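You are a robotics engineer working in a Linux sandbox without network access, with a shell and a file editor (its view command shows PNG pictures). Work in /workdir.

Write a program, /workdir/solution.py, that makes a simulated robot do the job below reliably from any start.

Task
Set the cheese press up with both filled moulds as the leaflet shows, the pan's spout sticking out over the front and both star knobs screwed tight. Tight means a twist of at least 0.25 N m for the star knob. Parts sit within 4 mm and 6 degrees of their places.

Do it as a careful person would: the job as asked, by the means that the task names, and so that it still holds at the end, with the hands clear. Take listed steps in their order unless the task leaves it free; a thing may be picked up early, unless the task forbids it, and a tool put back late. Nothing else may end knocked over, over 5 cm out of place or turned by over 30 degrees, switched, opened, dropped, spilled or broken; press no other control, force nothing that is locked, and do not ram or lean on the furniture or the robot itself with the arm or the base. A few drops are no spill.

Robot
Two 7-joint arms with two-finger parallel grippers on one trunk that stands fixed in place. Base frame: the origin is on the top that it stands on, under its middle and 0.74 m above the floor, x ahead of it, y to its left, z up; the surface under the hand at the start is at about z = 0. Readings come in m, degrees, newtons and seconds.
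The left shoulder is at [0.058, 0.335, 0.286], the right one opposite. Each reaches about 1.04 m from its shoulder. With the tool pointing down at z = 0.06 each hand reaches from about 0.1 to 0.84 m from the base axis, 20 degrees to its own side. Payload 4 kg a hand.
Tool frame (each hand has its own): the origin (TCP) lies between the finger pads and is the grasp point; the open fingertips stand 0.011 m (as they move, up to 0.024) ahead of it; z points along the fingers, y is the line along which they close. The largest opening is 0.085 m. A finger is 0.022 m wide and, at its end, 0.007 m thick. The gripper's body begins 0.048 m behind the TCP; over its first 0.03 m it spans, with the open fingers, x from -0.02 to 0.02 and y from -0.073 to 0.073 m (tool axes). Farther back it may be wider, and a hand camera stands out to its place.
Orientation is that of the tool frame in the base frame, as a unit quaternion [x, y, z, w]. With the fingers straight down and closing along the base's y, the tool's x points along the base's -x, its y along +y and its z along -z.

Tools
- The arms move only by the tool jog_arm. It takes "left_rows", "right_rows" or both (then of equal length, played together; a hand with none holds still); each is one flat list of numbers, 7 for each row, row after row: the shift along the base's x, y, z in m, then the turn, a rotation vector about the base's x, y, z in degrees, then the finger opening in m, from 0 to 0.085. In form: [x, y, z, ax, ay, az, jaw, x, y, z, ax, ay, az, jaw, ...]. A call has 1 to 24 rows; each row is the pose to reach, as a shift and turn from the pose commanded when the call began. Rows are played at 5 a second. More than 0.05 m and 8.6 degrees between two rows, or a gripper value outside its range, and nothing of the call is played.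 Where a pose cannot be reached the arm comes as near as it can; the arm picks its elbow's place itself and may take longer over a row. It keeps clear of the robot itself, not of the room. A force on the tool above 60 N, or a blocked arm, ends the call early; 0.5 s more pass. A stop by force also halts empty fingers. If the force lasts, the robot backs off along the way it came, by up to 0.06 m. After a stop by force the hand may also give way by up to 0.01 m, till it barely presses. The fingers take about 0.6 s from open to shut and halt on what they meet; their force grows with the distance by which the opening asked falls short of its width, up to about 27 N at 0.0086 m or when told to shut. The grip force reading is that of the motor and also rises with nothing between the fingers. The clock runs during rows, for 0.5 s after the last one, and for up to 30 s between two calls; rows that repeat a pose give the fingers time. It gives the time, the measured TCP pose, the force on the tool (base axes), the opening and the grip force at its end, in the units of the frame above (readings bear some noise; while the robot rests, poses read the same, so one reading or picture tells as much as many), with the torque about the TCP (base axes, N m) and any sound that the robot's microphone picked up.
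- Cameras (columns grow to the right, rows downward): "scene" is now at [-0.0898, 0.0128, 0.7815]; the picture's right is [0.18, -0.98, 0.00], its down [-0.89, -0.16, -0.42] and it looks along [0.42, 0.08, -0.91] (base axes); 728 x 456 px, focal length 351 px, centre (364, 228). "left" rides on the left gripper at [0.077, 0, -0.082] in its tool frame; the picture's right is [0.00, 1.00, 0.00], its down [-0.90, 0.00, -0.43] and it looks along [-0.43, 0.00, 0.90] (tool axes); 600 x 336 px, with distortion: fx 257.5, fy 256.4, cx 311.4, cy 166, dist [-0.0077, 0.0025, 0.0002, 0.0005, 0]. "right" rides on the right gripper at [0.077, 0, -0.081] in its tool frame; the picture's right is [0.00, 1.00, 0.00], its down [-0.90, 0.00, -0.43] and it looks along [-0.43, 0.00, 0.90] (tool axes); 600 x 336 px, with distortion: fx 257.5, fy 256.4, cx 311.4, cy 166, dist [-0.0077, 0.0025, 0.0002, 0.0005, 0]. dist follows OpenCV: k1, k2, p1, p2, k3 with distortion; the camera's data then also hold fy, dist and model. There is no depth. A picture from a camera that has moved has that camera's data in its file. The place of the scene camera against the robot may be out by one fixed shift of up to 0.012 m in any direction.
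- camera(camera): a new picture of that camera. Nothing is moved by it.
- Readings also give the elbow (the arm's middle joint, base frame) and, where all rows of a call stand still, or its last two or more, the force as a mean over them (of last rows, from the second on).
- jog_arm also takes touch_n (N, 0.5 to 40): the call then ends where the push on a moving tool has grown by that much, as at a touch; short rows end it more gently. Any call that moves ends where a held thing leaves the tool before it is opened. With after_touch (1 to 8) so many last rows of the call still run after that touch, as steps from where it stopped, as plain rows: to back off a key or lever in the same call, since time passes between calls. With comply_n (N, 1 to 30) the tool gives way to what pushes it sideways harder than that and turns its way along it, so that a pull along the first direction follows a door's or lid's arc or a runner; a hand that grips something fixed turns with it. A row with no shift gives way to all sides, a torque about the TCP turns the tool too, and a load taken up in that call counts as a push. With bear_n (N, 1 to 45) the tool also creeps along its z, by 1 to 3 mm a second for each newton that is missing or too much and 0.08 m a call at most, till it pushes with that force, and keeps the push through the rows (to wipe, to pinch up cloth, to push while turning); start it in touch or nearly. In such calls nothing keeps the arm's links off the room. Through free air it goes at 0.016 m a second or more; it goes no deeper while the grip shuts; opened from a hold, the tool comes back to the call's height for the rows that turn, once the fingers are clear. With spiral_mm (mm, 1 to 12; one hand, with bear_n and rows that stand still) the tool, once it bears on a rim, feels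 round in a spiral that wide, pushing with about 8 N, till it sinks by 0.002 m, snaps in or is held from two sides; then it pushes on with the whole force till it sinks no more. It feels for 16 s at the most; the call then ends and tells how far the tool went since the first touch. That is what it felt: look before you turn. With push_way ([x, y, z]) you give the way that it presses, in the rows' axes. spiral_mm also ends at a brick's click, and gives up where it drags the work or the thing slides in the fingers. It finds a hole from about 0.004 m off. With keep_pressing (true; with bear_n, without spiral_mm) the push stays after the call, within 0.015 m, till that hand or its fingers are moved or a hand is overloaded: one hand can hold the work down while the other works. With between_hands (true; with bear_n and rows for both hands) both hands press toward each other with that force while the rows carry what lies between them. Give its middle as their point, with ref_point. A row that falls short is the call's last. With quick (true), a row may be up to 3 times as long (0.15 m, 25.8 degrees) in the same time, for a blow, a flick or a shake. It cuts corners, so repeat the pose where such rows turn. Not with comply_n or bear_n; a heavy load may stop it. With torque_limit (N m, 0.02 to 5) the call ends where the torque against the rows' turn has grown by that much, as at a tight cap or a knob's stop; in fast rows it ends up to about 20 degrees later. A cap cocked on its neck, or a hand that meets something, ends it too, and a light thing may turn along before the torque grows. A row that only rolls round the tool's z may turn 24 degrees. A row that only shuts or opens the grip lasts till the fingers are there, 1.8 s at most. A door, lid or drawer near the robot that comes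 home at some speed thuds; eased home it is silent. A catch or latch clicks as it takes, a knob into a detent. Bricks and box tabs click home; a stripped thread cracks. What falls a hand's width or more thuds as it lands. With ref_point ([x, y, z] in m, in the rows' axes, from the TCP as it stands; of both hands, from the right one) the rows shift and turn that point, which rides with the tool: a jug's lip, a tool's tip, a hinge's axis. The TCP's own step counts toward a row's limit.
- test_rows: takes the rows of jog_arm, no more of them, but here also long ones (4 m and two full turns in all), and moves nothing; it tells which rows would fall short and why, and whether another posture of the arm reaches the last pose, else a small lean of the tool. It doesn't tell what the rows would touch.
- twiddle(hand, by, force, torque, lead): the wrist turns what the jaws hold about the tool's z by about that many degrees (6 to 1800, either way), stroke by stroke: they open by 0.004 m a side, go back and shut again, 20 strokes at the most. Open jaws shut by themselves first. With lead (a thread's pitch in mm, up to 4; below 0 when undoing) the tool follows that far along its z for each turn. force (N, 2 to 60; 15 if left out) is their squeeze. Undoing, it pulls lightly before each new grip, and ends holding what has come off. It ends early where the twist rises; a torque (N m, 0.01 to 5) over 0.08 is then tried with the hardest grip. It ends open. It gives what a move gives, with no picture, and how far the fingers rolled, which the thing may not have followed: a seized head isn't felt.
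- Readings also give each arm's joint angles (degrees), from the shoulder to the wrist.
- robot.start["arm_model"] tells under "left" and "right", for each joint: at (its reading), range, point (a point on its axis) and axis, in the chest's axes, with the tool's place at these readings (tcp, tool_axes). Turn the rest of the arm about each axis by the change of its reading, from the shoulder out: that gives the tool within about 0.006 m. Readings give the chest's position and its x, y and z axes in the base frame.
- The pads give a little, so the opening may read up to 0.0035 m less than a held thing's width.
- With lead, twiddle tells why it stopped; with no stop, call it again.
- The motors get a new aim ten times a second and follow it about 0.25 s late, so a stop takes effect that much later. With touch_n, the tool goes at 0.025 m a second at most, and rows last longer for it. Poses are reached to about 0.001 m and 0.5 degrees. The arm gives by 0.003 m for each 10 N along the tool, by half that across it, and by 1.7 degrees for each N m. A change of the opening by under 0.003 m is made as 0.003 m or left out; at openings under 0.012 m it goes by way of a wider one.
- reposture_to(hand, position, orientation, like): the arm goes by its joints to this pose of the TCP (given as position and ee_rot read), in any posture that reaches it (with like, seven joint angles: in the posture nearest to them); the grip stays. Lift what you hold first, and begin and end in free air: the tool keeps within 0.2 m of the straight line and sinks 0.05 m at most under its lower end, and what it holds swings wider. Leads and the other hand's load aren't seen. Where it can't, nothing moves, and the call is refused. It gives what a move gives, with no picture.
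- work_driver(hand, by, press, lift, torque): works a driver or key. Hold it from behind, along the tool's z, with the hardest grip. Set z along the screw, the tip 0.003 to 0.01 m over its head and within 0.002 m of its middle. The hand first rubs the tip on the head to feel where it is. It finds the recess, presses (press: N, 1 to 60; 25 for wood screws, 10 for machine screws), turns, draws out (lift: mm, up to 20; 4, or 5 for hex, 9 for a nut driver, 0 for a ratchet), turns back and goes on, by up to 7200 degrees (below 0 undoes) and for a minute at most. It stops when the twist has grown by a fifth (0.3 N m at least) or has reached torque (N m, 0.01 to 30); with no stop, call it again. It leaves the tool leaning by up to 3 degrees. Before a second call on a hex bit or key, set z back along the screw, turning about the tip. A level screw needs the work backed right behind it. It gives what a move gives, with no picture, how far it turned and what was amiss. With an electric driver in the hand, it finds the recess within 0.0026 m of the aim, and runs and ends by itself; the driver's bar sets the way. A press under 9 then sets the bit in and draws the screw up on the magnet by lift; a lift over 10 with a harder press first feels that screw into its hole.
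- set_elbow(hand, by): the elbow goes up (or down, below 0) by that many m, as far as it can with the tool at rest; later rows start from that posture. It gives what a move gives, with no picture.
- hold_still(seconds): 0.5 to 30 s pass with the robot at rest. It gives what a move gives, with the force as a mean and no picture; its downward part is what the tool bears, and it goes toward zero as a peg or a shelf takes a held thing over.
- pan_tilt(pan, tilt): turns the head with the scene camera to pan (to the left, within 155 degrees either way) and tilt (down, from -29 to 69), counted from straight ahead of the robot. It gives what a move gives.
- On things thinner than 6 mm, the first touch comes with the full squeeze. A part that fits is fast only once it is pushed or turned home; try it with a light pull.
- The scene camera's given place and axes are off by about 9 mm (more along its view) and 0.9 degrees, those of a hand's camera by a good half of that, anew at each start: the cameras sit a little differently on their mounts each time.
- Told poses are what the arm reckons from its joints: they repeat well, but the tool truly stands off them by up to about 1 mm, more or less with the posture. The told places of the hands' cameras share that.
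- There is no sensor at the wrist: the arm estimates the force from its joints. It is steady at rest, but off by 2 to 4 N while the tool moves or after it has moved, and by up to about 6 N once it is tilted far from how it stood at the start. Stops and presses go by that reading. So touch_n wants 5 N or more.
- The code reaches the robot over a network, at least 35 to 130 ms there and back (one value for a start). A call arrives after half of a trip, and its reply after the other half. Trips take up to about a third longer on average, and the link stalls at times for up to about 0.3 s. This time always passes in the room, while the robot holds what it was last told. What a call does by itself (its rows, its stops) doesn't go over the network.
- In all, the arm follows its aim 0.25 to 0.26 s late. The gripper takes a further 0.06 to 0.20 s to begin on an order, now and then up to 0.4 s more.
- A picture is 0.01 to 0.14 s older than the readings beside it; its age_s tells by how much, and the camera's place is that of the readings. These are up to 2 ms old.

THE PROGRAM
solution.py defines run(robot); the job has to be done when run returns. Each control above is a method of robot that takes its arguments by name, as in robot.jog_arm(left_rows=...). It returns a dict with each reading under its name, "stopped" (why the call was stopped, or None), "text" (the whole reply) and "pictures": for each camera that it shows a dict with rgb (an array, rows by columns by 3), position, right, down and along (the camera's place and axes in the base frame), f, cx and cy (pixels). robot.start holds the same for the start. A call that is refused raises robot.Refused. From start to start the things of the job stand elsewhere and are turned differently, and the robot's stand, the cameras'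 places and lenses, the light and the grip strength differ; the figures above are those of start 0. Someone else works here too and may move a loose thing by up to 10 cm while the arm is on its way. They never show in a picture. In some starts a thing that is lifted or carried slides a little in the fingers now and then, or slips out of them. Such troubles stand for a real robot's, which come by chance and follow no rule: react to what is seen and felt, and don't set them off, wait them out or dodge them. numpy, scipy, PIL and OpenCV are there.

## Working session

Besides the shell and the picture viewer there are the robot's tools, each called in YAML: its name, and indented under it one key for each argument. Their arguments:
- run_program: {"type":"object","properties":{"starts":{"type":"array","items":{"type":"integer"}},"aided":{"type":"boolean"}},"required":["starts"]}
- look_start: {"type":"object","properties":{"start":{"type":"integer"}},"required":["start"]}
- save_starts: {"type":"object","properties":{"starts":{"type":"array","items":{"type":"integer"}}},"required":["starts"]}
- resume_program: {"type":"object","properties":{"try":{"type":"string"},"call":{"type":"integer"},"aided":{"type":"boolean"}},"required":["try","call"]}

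Start 0 reads:
time_s: 0.0
left_position: [0.4189, 0.1899, 0.3093]
left_ee_rot: [0.0, 1.0, -0.001, 0.001]
left_ft_force: [0.0, 0.0, 0.0]
left_moment: [0.0, 0.0, 0.0]
left_gripper_width: 0.0852
left_grip_force: 0.0
left_joint angles: [-26.6, 23.7, -68.7, 92.2, 22.4, 79.4, 135.4]
left_elbow: [0.2021, 0.412, 0.6731]
right_position: [0.4369, -0.1417, 0.3137]
right_ee_rot: [0.0, 1.0, 0.0, -0.001]
right_ft_force: [0.0, 0.0, 0.0]
right_moment: [0.0, 0.0, 0.0]
right_gripper_width: 0.0852
right_grip_force: 0.0
right_joint angles: [-0.8, 19.9, -38.5, 85.6, 12.4, 78.9, 141.6]
right_elbow: [0.1988, -0.3391, 0.683]
chest position: [-0.0001, -0.0002, 0.2858]
chest axes: [[1.0, -0.0002, 0.0], [0.0002, 1.0, 0.0], [0.0, 0.0, 1.0]]
head pan, tilt: [10.3, 64.9]
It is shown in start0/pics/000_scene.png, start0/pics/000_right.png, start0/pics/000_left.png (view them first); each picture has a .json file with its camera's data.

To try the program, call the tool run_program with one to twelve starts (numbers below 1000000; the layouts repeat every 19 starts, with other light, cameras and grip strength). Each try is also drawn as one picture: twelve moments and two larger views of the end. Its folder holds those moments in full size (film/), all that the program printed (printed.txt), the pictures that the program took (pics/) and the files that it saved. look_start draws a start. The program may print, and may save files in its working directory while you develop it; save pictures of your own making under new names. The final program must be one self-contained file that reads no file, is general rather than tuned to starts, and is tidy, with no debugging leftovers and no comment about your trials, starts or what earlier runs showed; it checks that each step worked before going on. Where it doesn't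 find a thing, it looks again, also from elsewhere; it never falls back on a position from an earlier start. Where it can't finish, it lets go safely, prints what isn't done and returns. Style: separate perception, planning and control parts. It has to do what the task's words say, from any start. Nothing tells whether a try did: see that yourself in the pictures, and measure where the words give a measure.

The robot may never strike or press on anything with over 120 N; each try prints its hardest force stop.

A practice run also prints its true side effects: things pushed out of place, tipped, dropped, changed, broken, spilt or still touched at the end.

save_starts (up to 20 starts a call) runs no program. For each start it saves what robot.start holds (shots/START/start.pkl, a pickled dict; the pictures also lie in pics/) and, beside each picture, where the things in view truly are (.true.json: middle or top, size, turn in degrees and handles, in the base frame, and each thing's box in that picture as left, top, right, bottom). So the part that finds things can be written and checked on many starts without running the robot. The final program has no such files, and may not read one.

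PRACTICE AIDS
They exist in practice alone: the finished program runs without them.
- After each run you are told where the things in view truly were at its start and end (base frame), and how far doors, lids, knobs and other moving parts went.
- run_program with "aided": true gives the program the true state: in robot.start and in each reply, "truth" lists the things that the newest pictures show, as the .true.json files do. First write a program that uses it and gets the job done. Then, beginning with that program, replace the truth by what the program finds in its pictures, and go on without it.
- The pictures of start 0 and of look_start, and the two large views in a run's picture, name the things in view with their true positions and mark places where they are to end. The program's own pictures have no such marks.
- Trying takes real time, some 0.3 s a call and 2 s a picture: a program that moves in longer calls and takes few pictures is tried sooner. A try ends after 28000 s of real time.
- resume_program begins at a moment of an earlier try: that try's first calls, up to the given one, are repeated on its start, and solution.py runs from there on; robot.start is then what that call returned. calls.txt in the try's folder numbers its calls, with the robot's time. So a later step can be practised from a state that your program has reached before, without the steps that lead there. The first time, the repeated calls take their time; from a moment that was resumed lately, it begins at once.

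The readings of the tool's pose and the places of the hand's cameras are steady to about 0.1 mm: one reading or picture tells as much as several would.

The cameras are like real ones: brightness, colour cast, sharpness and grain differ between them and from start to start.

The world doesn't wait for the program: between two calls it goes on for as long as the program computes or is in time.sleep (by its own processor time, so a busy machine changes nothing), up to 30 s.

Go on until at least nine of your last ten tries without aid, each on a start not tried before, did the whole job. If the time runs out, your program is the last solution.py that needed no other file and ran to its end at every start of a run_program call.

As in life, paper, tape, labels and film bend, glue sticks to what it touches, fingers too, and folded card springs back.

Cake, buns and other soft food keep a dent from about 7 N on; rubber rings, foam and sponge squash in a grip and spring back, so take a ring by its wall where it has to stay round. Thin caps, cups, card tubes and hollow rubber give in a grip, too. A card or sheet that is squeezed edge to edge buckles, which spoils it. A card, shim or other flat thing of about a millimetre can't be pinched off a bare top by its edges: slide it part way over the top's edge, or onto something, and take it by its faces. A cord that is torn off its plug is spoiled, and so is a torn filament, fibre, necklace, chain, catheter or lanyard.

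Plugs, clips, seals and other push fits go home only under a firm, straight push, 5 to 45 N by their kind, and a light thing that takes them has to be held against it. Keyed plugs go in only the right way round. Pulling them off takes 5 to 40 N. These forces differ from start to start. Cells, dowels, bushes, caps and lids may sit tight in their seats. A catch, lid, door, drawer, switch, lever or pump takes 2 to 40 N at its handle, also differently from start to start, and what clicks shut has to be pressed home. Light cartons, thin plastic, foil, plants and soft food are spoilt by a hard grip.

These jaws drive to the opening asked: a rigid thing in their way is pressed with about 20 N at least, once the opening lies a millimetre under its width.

```bash
cd /workdir; ls -laR . | head -50; cat start0/pics/*.json; nproc; free -g; python3 -V; pip list 2>/dev/null
```

```text
.:
total 16
drwxr-xr-x  4 agent agent 4096 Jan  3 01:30 .
drwxr-xr-x 22 root  root  4096 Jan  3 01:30 ..
drwxr-xr-x  2 agent agent 4096 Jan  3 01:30 pics
drwxr-xr-x  3 agent agent 4096 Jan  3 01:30 start0

./pics:
total 8
drwxr-xr-x 2 agent agent 4096 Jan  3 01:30 .
drwxr-xr-x 4 agent agent 4096 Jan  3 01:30 ..

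./start0:
total 12
drwxr-xr-x 3 agent agent 4096 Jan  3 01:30 .
drwxr-xr-x 4 agent agent 4096 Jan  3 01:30 ..
drwxr-xr-x 2 agent agent 4096 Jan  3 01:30 pics

./start0/pics:
total 1064
drwxr-xr-x 2 agent agent   4096 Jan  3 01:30 .
drwxr-xr-x 3 agent agent   4096 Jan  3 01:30 ..
-rw-r--r-- 1 agent agent    274 Jan  1  1970 000_left.json
-rw-r--r-- 1 agent agent 265632 Jan  1  1970 000_left.png
-rw-r--r-- 1 agent agent    273 Jan  1  1970 000_right.json
-rw-r--r-- 1 agent agent 276130 Jan  1  1970 000_right.png
-rw-r--r-- 1 agent agent    198 Jan  1  1970 000_scene.json
-rw-r--r-- 1 agent agent 521721 Jan  1  1970 000_scene.png
{"position": [0.3431, 0.1907, 0.3905], "right": [-0.0004, 1.0, -0.001], "down": [0.9021, 0.0009, 0.4314], "along": [0.4314, -0.0008, -0.9021], "f": 257.5, "cx": 311.4, "cy": 166.0, "fy": 256.4, "dist": [-0.0077, 0.0025, 0.0002, 0.0005, 0], "model": "radial", "age_s": 0.044}{"position": [0.3599, -0.1413, 0.3956], "right": [-0.0001, 1.0, 0.0003], "down": [0.903, -0.0001, 0.4298], "along": [0.4298, 0.0003, -0.903], "f": 257.5, "cx": 311.4, "cy": 166.0, "fy": 256.4, "dist": [-0.0077, 0.0025, 0.0002, 0.0005, 0], "model": "radial", "age_s": 0.019}{"position": [-0.0898, 0.0128, 0.7815], "right": [0.1794, -0.9838, 0.0], "down": [-0.8911, -0.1625, -0.4237], "along": [0.4169, 0.076, -0.9058], "f": 351.2, "cx": 364.0, "cy": 228.0, "age_s": 0.027}2
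               total        used        free      shared  buff/cache   available
Mem:               3           0           3           0           0           3
Swap:              0           0           0
Python 3.13.15
```

View /workdir/start0/pics/000_scene.png

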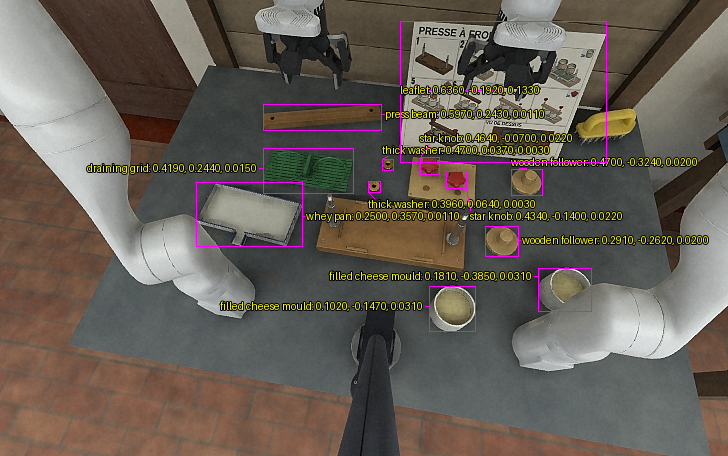

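View /workdir/start0/pics/000_right.png

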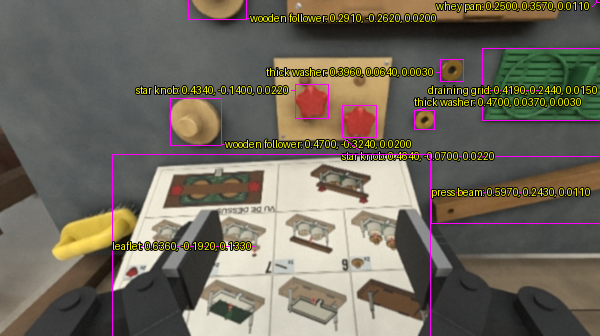

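View /workdir/start0/pics/000_left.png

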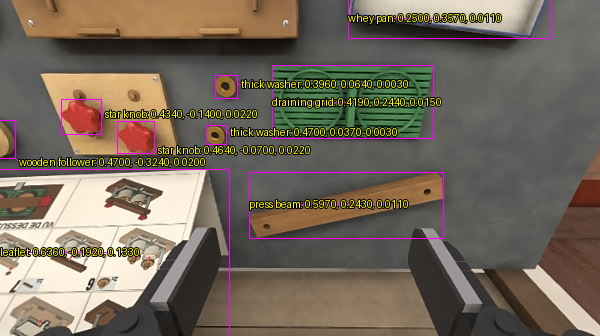

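save_starts:
  starts: [0,1,2,3,4,5,6,7,8,9,10,11,12,13,14,15,16,17,18]

```text
shots/0: start.pkl, pics/000_scene.true.json, pics/000_right.true.json, pics/000_left.true.json
shots/1: start.pkl, pics/000_scene.true.json, pics/000_right.true.json, pics/000_left.true.json
shots/2: start.pkl, pics/000_scene.true.json, pics/000_right.true.json, pics/000_left.true.json
shots/3: start.pkl, pics/000_scene.true.json, pics/000_right.true.json, pics/000_left.true.json
shots/4: start.pkl, pics/000_scene.true.json, pics/000_right.true.json, pics/000_left.true.json
shots/5: start.pkl, pics/000_scene.true.json, pics/000_right.true.json, pics/000_left.true.json
shots/6: start.pkl, pics/000_scene.true.json, pics/000_right.true.json, pics/000_left.true.json
shots/7: start.pkl, pics/000_scene.true.json, pics/000_right.true.json, pics/000_left.true.json
shots/8: start.pkl, pics/000_scene.true.json, pics/000_right.true.json, pics/000_left.true.json
shots/9: start.pkl, pics/000_scene.true.json, pics/000_right.true.json, pics/000_left.true.json
shots/10: start.pkl, pics/000_scene.true.json, pics/000_right.true.json, pics/000_left.true.json
shots/11: start.pkl, pics/000_scene.true.json, pics/000_right.true.json, pics/000_left.true.json
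shots/12: start.pkl, pics/000_scene.true.json, pics/000_right.true.json, pics/000_left.true.json
shots/13: start.pkl, pics/000_scene.true.json, pics/000_right.true.json, pics/000_left.true.json
shots/14: start.pkl, pics/000_scene.true.json, pics/000_right.true.json, pics/000_left.true.json
shots/15: start.pkl, pics/000_scene.true.json, pics/000_right.true.json, pics/000_left.true.json
shots/16: start.pkl, pics/000_scene.true.json, pics/000_right.true.json, pics/000_left.true.json
shots/17: start.pkl, pics/000_scene.true.json, pics/000_right.true.json, pics/000_left.true.json
shots/18: start.pkl, pics/000_scene.true.json, pics/000_right.true.json, pics/000_left.true.json
```

```bash
cd /workdir; ls -la shots/0 shots/0/pics; cat shots/0/pics/000_scene.true.json; echo; python3 -c "
import pickle
d=pickle.load(open('shots/0/start.pkl','rb'))
for k,v in d.items():
    if k=='pictures':
        for c,p in v.items(): print(c,{a:(b.shape if hasattr(b,'shape') and a=='rgb' else b) for a,b in p.items()})
    else: print(k,repr(v))
import cv2,scipy,numpy,PIL
print(cv2.__version__,scipy.__version__,numpy.__version__,PIL.__version__)
"; python3 -c "help('modules')" 2>/dev/null | tail -80
```

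```text
shots/0:
total 2172
drwxr-xr-x  3 agent agent    4096 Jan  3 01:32 .
drwxr-xr-x 21 agent agent    4096 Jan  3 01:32 ..
drwxr-xr-x  2 agent agent    4096 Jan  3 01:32 pics
-rw-r--r--  1 agent agent 2210457 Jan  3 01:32 start.pkl

shots/0/pics:
total 1072
drwxr-xr-x 2 agent agent   4096 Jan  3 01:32 .
drwxr-xr-x 3 agent agent   4096 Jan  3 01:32 ..
-rw-r--r-- 1 agent agent    274 Jan  1  1970 000_left.json
-rw-r--r-- 1 agent agent 263586 Jan  1  1970 000_left.png
-rw-r--r-- 1 agent agent   1992 Jan  1  1970 000_left.true.json
-rw-r--r-- 1 agent agent    273 Jan  1  1970 000_right.json
-rw-r--r-- 1 agent agent 265258 Jan  1  1970 000_right.png
-rw-r--r-- 1 agent agent   2021 Jan  1  1970 000_right.true.json
-rw-r--r-- 1 agent agent    198 Jan  1  1970 000_scene.json
-rw-r--r-- 1 agent agent 529083 Jan  1  1970 000_scene.png
-rw-r--r-- 1 agent agent   2088 Jan  1  1970 000_scene.true.json
{"time_s": 0.0, "things": [{"name": "whey pan", "centre": [0.25, 0.357, 0.011], "size": [0.232, 0.14, 0.022], "yaw": -96.0, "tilt": 0, "foot_top_z": [0.0, 0.022], "box": [196, 182, 302, 246]}, {"name": "draining grid", "centre": [0.419, 0.244, 0.015], "size": [0.223, 0.103, 0.03], "yaw": -91.0, "tilt": 0, "foot_top_z": [0.0, 0.03], "box": [263, 148, 353, 193]}, {"name": "filled cheese mould", "centre": [0.102, -0.147, 0.031], "size": [0.084, 0.084, 0.062], "yaw": -96.0, "tilt": 0, "foot_top_z": [0.0, 0.062], "box": [429, 286, 475, 331]}, {"name": "wooden follower", "centre": [0.47, -0.324, 0.02], "size": [0.075, 0.075, 0.04], "yaw": -178.0, "tilt": 0, "foot_top_z": [0.0, 0.04], "box": [511, 169, 542, 195]}, {"name": "thick washer", "centre": [0.47, 0.037, 0.003], "size": [0.029, 0.029, 0.006], "yaw": -53.0, "tilt": 0, "foot_top_z": [0.0, 0.006], "box": [382, 159, 393, 170]}, {"name":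 "filled cheese mould", "centre": [0.181, -0.385, 0.031], "size": [0.084, 0.084, 0.062], "yaw": -87.0, "tilt": 0, "foot_top_z": [0.0, 0.062], "box": [538, 268, 591, 311]}, {"name": "wooden follower", "centre": [0.291, -0.262, 0.02], "size": [0.075, 0.075, 0.04], "yaw": -80.0, "tilt": 0, "foot_top_z": [0.0, 0.04], "box": [485, 226, 518, 256]}, {"name": "thick washer", "centre": [0.396, 0.064, 0.003], "size": [0.029, 0.029, 0.006], "yaw": 69.0, "tilt": 0, "foot_top_z": [0.0, 0.006], "box": [368, 181, 380, 192]}, {"name": "press beam", "centre": [0.597, 0.243, 0.011], "size": [0.33, 0.04, 0.022], "yaw": 105.0, "tilt": 0, "foot_top_z": [0.0, 0.022], "box": [263, 104, 381, 130]}, {"name": "star knob", "centre": [0.464, -0.07, 0.022], "size": [0.048, 0.046, 0.028], "yaw": -90.0, "tilt": 0, "foot_top_z": [0.008, 0.036], "box": [420, 157, 439, 174]}, {"name": "star knob", "centre": [0.434, -0.14, 0.022], "size": [0.048, 0.046, 0.028], "yaw": -85.0, "tilt": 0, "foot_top_z": [0.008, 0.036], "box": [446, 171, 466, 188]}, {"name": "leaflet", "centre": [0.636, -0.192, 0.133], "size": [0.42, 0.193, 0.265], "yaw": -87.0, "tilt": 0, "foot_top_z": [0.0, 0.265], "box": [400, 21, 606, 162]}]}
stopped None
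text 'time_s: 0.0\nleft_position: [0.4189, 0.1899, 0.3093]\nleft_ee_rot: [0.0, 1.0, -0.001, 0.001]\nleft_ft_force: [0.0, 0.0, 0.0]\nleft_moment: [0.0, 0.0, 0.0]\nleft_gripper_width: 0.0852\nleft_grip_force: 0.0\nleft_joint angles: [-26.6, 23.7, -68.7, 92.2, 22.4, 79.4, 135.4]\nleft_elbow: [0.2021, 0.412, 0.6731]\nright_position: [0.4369, -0.1417, 0.3137]\nright_ee_rot: [0.0, 1.0, 0.0, -0.001]\nright_ft_force: [0.0, 0.0, 0.0]\nright_moment: [0.0, 0.0, 0.0]\nright_gripper_width: 0.0852\nright_grip_force: 0.0\nright_joint angles: [-0.8, 19.9, -38.5, 85.6, 12.4, 78.9, 141.6]\nright_elbow: [0.1988, -0.3391, 0.683]\nchest position: [-0.0001, -0.0002, 0.2858]\nchest axes: [[1.0, -0.0002, 0.0], [0.0002, 1.0, 0.0], [0.0, 0.0, 1.0]]\nhead pan, tilt: [10.3, 64.9]'
time_s 0.0
left_position [0.4189, 0.1899, 0.3093]
left_ee_rot [0.0, 1.0, -0.001, 0.001]
left_ft_force [0.0, 0.0, 0.0]
left_moment [0.0, 0.0, 0.0]
left_gripper_width 0.0852
left_grip_force 0.0
left_joint angles [-26.6, 23.7, -68.7, 92.2, 22.4, 79.4, 135.4]
left_elbow [0.2021, 0.412, 0.6731]
right_position [0.4369, -0.1417, 0.3137]
right_ee_rot [0.0, 1.0, 0.0, -0.001]
right_ft_force [0.0, 0.0, 0.0]
right_moment [0.0, 0.0, 0.0]
right_gripper_width 0.0852
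right_grip_force 0.0
right_joint angles [-0.8, 19.9, -38.5, 85.6, 12.4, 78.9, 141.6]
right_elbow [0.1988, -0.3391, 0.683]
chest position [-0.0001, -0.0002, 0.2858]
chest axes [[1.0, -0.0002, 0.0], [0.0002, 1.0, 0.0], [0.0, 0.0, 1.0]]
head pan, tilt [10.3, 64.9]
scene {'position': array([-0.0898,  0.0128,  0.7815]), 'right': array([ 0.1794, -0.9838,  0.    ]), 'down': array([-0.8911, -0.1625, -0.4237]), 'along': array([ 0.4169,  0.076 , -0.9058]), 'f': 351.2, 'cx': 364.0, 'cy': 228.0, 'age_s': 0.027, 'rgb': (456, 728, 3)}
right {'position': array([ 0.3599, -0.1413,  0.3956]), 'right': array([-1.e-04,  1.e+00,  3.e-04]), 'down': array([ 9.030e-01, -1.000e-04,  4.298e-01]), 'along': array([ 4.298e-01,  3.000e-04, -9.030e-01]), 'f': 257.5, 'cx': 311.4, 'cy': 166.0, 'fy': 256.4, 'dist': array([-0.0077,  0.0025,  0.0002,  0.0005,  0.    ]), 'model': 'radial', 'age_s': 0.019, 'rgb': (336, 600, 3)}
left {'position': array([0.3431, 0.1907, 0.3905]), 'right': array([-4.e-04,  1.e+00, -1.e-03]), 'down': array([9.021e-01, 9.000e-04, 4.314e-01]), 'along': array([ 4.314e-01, -8.000e-04, -9.021e-01]), 'f': 257.5, 'cx': 311.4, 'cy': 166.0, 'fy': 256.4, 'dist': array([-0.0077,  0.0025,  0.0002,  0.0005,  0.    ]), 'model': 'radial', 'age_s': 0.044, 'rgb': (336, 600, 3)}
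arm_model {'left': {'at': [-26.62, 23.74, -68.66, 92.19, 22.4, 79.45, 135.45], 'range': [[-175.0, 175.0], [-126.0, 126.0], [-175.0, 175.0], [2.0, 145.0], [-175.0, 175.0], [-117.0, 117.0], [-175.0, 175.0]], 'point': [[0.06, 0.33, -0.1283], [0.0576, 0.3348, 0.0], [0.1304, 0.3784, 0.1926], [0.2023, 0.4119, 0.3876], [0.3446, 0.2636, 0.3522], [0.4187, 0.1904, 0.333], [0.4188, 0.1901, 0.1655]], 'axis': [[0.0, 0.0, -1.0], [-0.4481, 0.894, 0.0], [0.3599, 0.1804, 0.9154], [0.5991, 0.7074, -0.3749], [0.7009, -0.6898, -0.1814], [0.7014, 0.7128, -0.0001], [0.0012, -0.0013, -1.0]], 'slides': [False, False, False, False, False, False, False], 'tcp': [0.419, 0.1899, 0.0235], 'tool_axes': [[-1.0, -0.0002, -0.0012], [-0.0002, 1.0, -0.0013], [0.0012, -0.0013, -1.0]]}, 'right': {'at': [-0.82, 19.92, -38.5, 85.59, 12.44, 78.88, 141.55], 'range': [[-175.0, 175.0], [-126.0, 126.0], [-175.0, 175.0], [2.0, 145.0], [-175.0, 175.0], [-117.0, 117.0], [-175.0, 175.0]], 'point': [[0.06, -0.33, -0.1283], [0.0599, -0.3354, 0.0], [0.1315, -0.3428, 0.1978], [0.1995, -0.3388, 0.397], [0.3561, -0.2066, 0.358], [0.4374, -0.1419, 0.3375], [0.4371, -0.1418, 0.17]], 'axis': [[0.0, 0.0, 1.0], [0.0143, 0.9999, 0.0], [-0.3407, 0.0049, -0.9402], [-0.574, 0.7909, 0.2121], [-0.7686, -0.6097, 0.1936], [-0.6214, 0.7835, 0.0008], [0.0011, -0.0001, 1.0]], 'slides': [False, False, False, False, False, False, False], 'tcp': [0.4369, -0.1417, 0.028], 'tool_axes': [[-1.0, 0.0005, 0.0011], [0.0005, 1.0, 0.0001], [-0.0011, 0.0001, -1.0]]}}
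4.12.0 1.16.1 2.3.5 12.3.0
__future__          _string             fileinput           resource
__hello__           _strptime           fnmatch             rlcompleter
__phello__          _struct             fractions           robot_link
_abc                _suggestions        fsspec              runpy
_aix_support        _symtable           ftplib              sched
_android_support    _sysconfig          functools           scipy
_apple_support      _sysconfigdata__linux_x86_64-linux-gnu gc                  secrets
_ast                _testbuffer         genericpath         select
_asyncio            _testcapi           getopt              selectors
_bisect             _testclinic         getpass             shelve
_blake2             _testclinic_limited gettext             shlex
_bz2                _testexternalinspection glfw                shutil
_codecs             _testimportmultiple glob                signal
_codecs_cn          _testinternalcapi   graphlib            site
_codecs_hk          _testlimitedcapi    grp                 smtplib
_codecs_iso2022     _testmultiphase     gzip                socket
_codecs_jp          _testsinglephase    hashlib             socketserver
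_codecs_kr          _thread             heapq               sqlite3
_codecs_tw          _threading_local    hmac                sre_compile
_collections        _tokenize           html                sre_constants
_collections_abc    _tracemalloc        http                sre_parse
_colorize           _typing             idlelib             ssl
_compat_pickle      _uuid               imaplib             stat
_compression        _warnings           importlib           statistics
_contextvars        _weakref            importlib_resources string
_csv                _weakrefset         inspect             stringprep
_ctypes             _xxtestfuzz         io                  struct
_ctypes_test        _zoneinfo           ipaddress           subprocess
_curses             abc                 itertools           symtable
_curses_panel       absl                json                sys
_datetime           antigravity         keyword             sysconfig
_dbm                argparse            linecache           syslog
_decimal            array               locale              tabnanny
_elementtree        ast                 logging             tarfile
_functools          asyncio             lzma                tempfile
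_gdbm               atexit              mailbox             termios
_hashlib            base64              marshal             test
_heapq              bdb                 math                textwrap
_imp                binascii            mimetypes           this
_interpchannels     bisect              mmap                threading
_interpqueues       builtins            modulefinder        time
_interpreters       bz2                 mujoco              timeit
_io                 cProfile            multiprocessing     tkinter
_ios_support        calendar            netrc               token
_json               cmath               ntpath              tokenize
_locale             cmd                 nturl2path          tomllib
_lsprof             code                numbers             trace
_lzma               codecs              numpy               traceback
_markupbase         codeop              opcode              tracemalloc
_md5                collections         operator            tty
_multibytecodec     colorsys            optparse            turtle
_multiprocessing    compileall          os                  turtledemo
_opcode             concurrent          pathlib             types
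_opcode_metadata    configparser        pdb                 typing
_operator           contextlib          pickle              typing_extensions
_osx_support        contextvars         pickletools         unicodedata
_pickle             copy                pkgutil             unittest
_posixshmem         copyreg             platform            urllib
_posixsubprocess    csv                 plistlib            uuid
_py_abc             ctypes              poplib              venv
_pydatetime         curses              posix               warnings
_pydecimal          cv2                 posixpath           wave
_pyio               dataclasses         pprint              weakref
_pylong             datetime            profile             webbrowser
_pyrepl             dbm                 pstats              wsgiref
_queue              decimal             pty                 xml
_random             difflib             pwd                 xmlrpc
_sha1               dis                 py_compile          xxlimited
_sha2               doctest             pyclbr              xxlimited_35
_sha3               email               pydoc               xxsubtype
_signal             encodings           pydoc_data          zipapp
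_sitebuiltins       ensurepip           pyexpat             zipfile
_socket             enum                queue               zipimport
_sqlite3            errno               quopri              zipp
_sre                etils               random              zlib
_ssl                faulthandler        re                  zoneinfo

Enter any module name to get more help.  Or, type "modules spam" to search
for modules whose name or summary contain the string "spam".
```

```bash
cd /workdir; mkdir -p v; python3 -c "
import cv2,numpy as np
for g in range(5):
    ims=[]
    for s in range(g*4,min(19,g*4+4)):
        im=cv2.imread(f'shots/{s}/pics/000_scene.png'); cv2.putText(im,str(s),(10,30),0,1,(0,255,255),2); ims.append(im)
    while len(ims)<4: ims.append(ims[0]*0)
    cv2.imwrite(f'v/sc{g}.png',np.vstack([np.hstack(ims[:2]),np.hstack(ims[2:])]))
"
python3 -c "
import json,pickle
for s in range(19):
    d=json.load(open(f'shots/{s}/pics/000_scene.true.json'))
    st=pickle.load(open(f'shots/{s}/start.pkl','rb'))
    print(s, st['head pan, tilt'], st['left_position'],st['right_position'],st['chest position'])
    print('   ', '; '.join(f\"{t['name'].split()[-1]} {t['centre'][0]:.2f},{t['centre'][1]:.2f},{t['yaw']:.0f}\" for t in d['things']))
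"
```

```text
0 [10.3, 64.9] [0.4189, 0.1899, 0.3093] [0.4369, -0.1417, 0.3137] [-0.0001, -0.0002, 0.2858]
    pan 0.25,0.36,-96; grid 0.42,0.24,-91; mould 0.10,-0.15,-96; follower 0.47,-0.32,-178; washer 0.47,0.04,-53; mould 0.18,-0.39,-87; follower 0.29,-0.26,-80; washer 0.40,0.06,69; beam 0.60,0.24,105; knob 0.46,-0.07,-90; knob 0.43,-0.14,-85; leaflet 0.64,-0.19,-87
1 [-10.1, 62.1] [0.5414, 0.0454, 0.3561] [0.3078, -0.2176, 0.4079] [0.0, 0.0, 0.2859]
    pan 0.21,0.26,-80; grid 0.41,0.27,-105; mould 0.26,-0.30,-40; follower 0.49,-0.43,170; washer 0.35,-0.35,9; mould 0.26,-0.47,-53; follower 0.39,-0.26,-90; washer 0.47,-0.02,172; beam 0.61,0.22,111; knob 0.52,-0.13,-133; knob 0.49,-0.23,114; leaflet 0.69,-0.18,-92
2 [4.6, 58.9] [0.431, 0.1592, 0.3602] [0.4103, -0.2078, 0.3878] [-0.0001, 0.0, 0.2859]
    pan 0.22,0.40,-96; grid 0.45,0.40,-24; mould 0.17,-0.22,0; follower 0.42,-0.23,-116; washer 0.13,0.00,-157; mould 0.28,-0.37,-68; follower 0.44,-0.40,-111; washer 0.42,-0.13,-111; beam 0.61,0.17,4; knob 0.48,-0.04,-92; knob 0.49,-0.10,-90; leaflet 0.68,-0.13,-93
3 [26.0, 59.9] [0.4201, 0.4654, 0.323] [0.3762, 0.0093, 0.288] [-0.0001, -0.0001, 0.2859]
    pan 0.20,0.58,-116; grid 0.43,0.62,-85; mould 0.15,0.03,-81; follower 0.41,0.01,-178; washer 0.70,0.36,58; mould 0.29,-0.10,77; follower 0.43,-0.10,-2; washer 0.46,0.28,-168; beam 0.60,0.52,-89; knob 0.51,0.18,-90; knob 0.49,0.11,-95; leaflet 0.69,0.09,-92
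4 [-8.8, 59.8] [0.3692, 0.0719, 0.3522] [0.3925, -0.2402, 0.3685] [0.0, 0.0001, 0.2856]
    pan 0.33,0.29,-111; grid 0.59,0.25,-101; mould 0.17,-0.31,-75; follower 0.18,-0.03,146; washer 0.49,-0.02,34; mould 0.34,-0.47,-55; follower 0.35,-0.34,-41; beam 0.59,0.09,-177; knob 0.51,-0.14,-103; knob 0.48,-0.34,-19; leaflet 0.69,-0.22,-90
5 [6.0, 63.8] [0.4443, 0.1182, 0.3313] [0.4488, -0.3066, 0.333] [0.0, -0.0, 0.2859]
    pan 0.27,0.28,-87; grid 0.49,0.24,-87; mould 0.24,-0.28,14; follower 0.44,-0.32,-97; washer 0.46,-0.04,77; mould 0.23,-0.39,-85; follower 0.36,-0.44,-14; washer 0.47,0.07,-152; beam 0.61,0.24,-94; knob 0.49,-0.14,-96; knob 0.53,-0.23,-159; leaflet 0.69,-0.20,-89
6 [27.8, 61.2] [0.4043, 0.4549, 0.3097] [0.3737, 0.0401, 0.288] [0.0001, 0.0001, 0.2858]
    pan 0.19,0.58,-61; grid 0.43,0.62,-90; mould 0.18,0.07,-67; follower 0.32,-0.01,-106; washer 0.70,0.43,-170; mould 0.18,-0.16,-43; follower 0.33,-0.12,110; washer 0.20,0.25,-49; beam 0.56,0.55,-91; knob 0.50,0.18,121; knob 0.46,-0.04,-82; leaflet 0.69,0.07,-87
7 [6.1, 58.6] [0.3683, 0.0771, 0.3535] [0.4188, -0.1907, 0.3774] [-0.0002, 0.0001, 0.2859]
    pan 0.31,0.38,-102; grid 0.56,0.41,-154; mould 0.21,-0.20,-108; follower 0.40,-0.29,-28; washer 0.36,-0.19,-18; mould 0.25,-0.35,-99; follower 0.38,-0.43,-122; washer 0.51,-0.22,103; beam 0.58,0.19,-174; knob 0.49,-0.03,-84; knob 0.51,-0.10,-90; leaflet 0.67,-0.08,-87
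8 [-9.7, 62.6] [0.4574, -0.0503, 0.3909] [0.4197, -0.5615, 0.344] [0.0, 0.0001, 0.2857]
    pan 0.19,0.14,-64; grid 0.48,0.18,-65; mould 0.18,-0.39,-135; follower 0.45,-0.42,104; washer 0.21,-0.20,17; mould 0.30,-0.50,-95; follower 0.42,-0.53,12; washer 0.41,-0.26,-8; beam 0.64,0.18,-100; knob 0.49,-0.23,-85; knob 0.51,-0.30,-90; brush 0.72,-0.69,-70; leaflet 0.68,-0.30,-86
9 [24.3, 62.8] [0.4349, 0.4517, 0.3195] [0.3756, 0.0219, 0.288] [0.0, -0.0001, 0.2857]
    pan 0.23,0.56,-90; grid 0.41,0.54,-97; mould 0.11,-0.01,-106; follower 0.24,-0.07,157; washer 0.39,0.27,143; mould 0.12,-0.13,-162; follower 0.36,-0.06,175; washer 0.36,0.08,-47; beam 0.55,0.53,98; knob 0.45,0.12,-89; knob 0.45,0.04,85; leaflet 0.63,0.11,-96
10 [-18.5, 63.8] [0.5379, -0.0771, 0.2883] [0.3842, -0.4955, 0.4025] [0.0001, -0.0001, 0.2858]
    pan 0.16,0.08,-97; grid 0.38,0.18,-73; mould 0.23,-0.40,-70; follower 0.40,-0.39,94; washer 0.43,-0.26,-141; mould 0.32,-0.58,25; follower 0.52,-0.45,-177; washer 0.47,-0.09,47; beam 0.59,0.14,-99; knob 0.53,-0.23,-87; knob 0.51,-0.30,-90; leaflet 0.68,-0.29,-91
11 [9.1, 63.6] [0.427, 0.1705, 0.3085] [0.3552, -0.1239, 0.3998] [-0.0, 0.0, 0.2859]
    pan 0.24,0.39,-85; grid 0.41,0.36,-100; mould 0.28,-0.22,-85; follower 0.47,-0.27,3; washer 0.55,-0.18,-158; mould 0.19,-0.35,-74; follower 0.38,-0.33,91; washer 0.12,-0.14,15; beam 0.55,0.38,90; knob 0.47,-0.04,-91; knob 0.51,-0.10,-90; leaflet 0.69,-0.05,-92
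12 [9.7, 60.5] [0.4316, 0.3317, 0.3188] [0.3695, -0.0703, 0.4004] [-0.0001, -0.0001, 0.2859]
    pan 0.30,0.49,-78; grid 0.47,0.42,87; mould 0.38,-0.08,-72; follower 0.35,-0.34,-23; washer 0.11,0.13,91; mould 0.15,-0.16,-99; follower 0.52,-0.24,134; washer 0.42,0.06,21; beam 0.58,0.49,94; knob 0.52,0.04,-168; knob 0.51,-0.11,18; leaflet 0.68,0.05,-90
13 [-3.2, 57.7] [0.3691, 0.0721, 0.3268] [0.3799, -0.2597, 0.3762] [0.0001, -0.0, 0.286]
    pan 0.30,0.28,-98; grid 0.53,0.34,-117; mould 0.25,-0.29,149; follower 0.39,-0.31,-53; washer 0.18,-0.03,-156; mould 0.24,-0.45,-97; follower 0.43,-0.45,153; washer 0.52,-0.01,-37; beam 0.59,0.13,-178; knob 0.49,-0.15,-89; knob 0.52,-0.28,-87; leaflet 0.68,-0.22,-95
14 [23.1, 59.0] [0.367, 0.5087, 0.3402] [0.3737, 0.0423, 0.3407] [0.0, -0.0, 0.2859]
    pan 0.20,0.55,-109; grid 0.46,0.65,158; mould 0.15,0.10,-112; follower 0.32,-0.05,-59; washer 0.43,0.36,-168; mould 0.17,-0.04,-83; follower 0.49,-0.17,21; washer 0.48,-0.06,37; beam 0.56,0.46,-2; knob 0.48,0.16,-83; knob 0.42,0.01,-89; leaflet 0.67,0.11,-93
15 [7.5, 59.6] [0.4918, 0.232, 0.3109] [0.3568, -0.1195, 0.3972] [-0.0001, -0.0001, 0.2857]
    pan 0.24,0.42,-66; grid 0.46,0.34,-91; mould 0.32,-0.16,-3; follower 0.47,-0.27,-171; washer 0.63,0.18,177; mould 0.26,-0.35,-71; follower 0.44,-0.41,-145; washer 0.51,0.12,-143; beam 0.56,0.35,-90; knob 0.49,-0.02,-90; knob 0.48,-0.09,120; leaflet 0.67,-0.10,-89
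16 [36.8, 57.1] [0.4016, 0.4141, 0.4174] [0.3721, 0.054, 0.2879] [-0.0, 0.0001, 0.2858]
    pan 0.19,0.55,-124; grid 0.40,0.61,-92; mould 0.15,0.07,166; follower 0.34,-0.02,-25; washer 0.47,0.37,-13; mould 0.18,-0.13,-77; follower 0.52,-0.08,107; washer 0.43,0.30,-173; beam 0.60,0.62,107; knob 0.51,0.16,-168; knob 0.51,0.10,-90; leaflet 0.68,0.11,-90
17 [9.4, 61.1] [0.4381, 0.1393, 0.3385] [0.4944, -0.2266, 0.3139] [-0.0, -0.0, 0.2858]
    pan 0.30,0.38,-96; grid 0.57,0.38,-169; mould 0.31,-0.20,61; follower 0.43,-0.23,-8; washer 0.55,-0.22,-141; mould 0.33,-0.38,-107; follower 0.46,-0.41,180; washer 0.20,-0.14,38; beam 0.56,0.20,-3; knob 0.48,-0.01,25; knob 0.52,-0.09,-91; leaflet 0.70,-0.07,-90; brush 0.72,-0.49,-70
18 [10.2, 59.3] [0.3575, 0.1169, 0.3922] [0.4086, -0.2111, 0.3818] [0.0001, -0.0, 0.2858]
    pan 0.25,0.38,-109; grid 0.46,0.27,80; mould 0.35,-0.20,-81; follower 0.16,0.02,149; washer 0.20,-0.07,-64; mould 0.20,-0.30,-178; follower 0.31,-0.36,-103; washer 0.46,0.08,-113; beam 0.67,0.36,-106; knob 0.51,-0.04,-121; knob 0.49,-0.13,-74; leaflet 0.68,-0.11,-88
```

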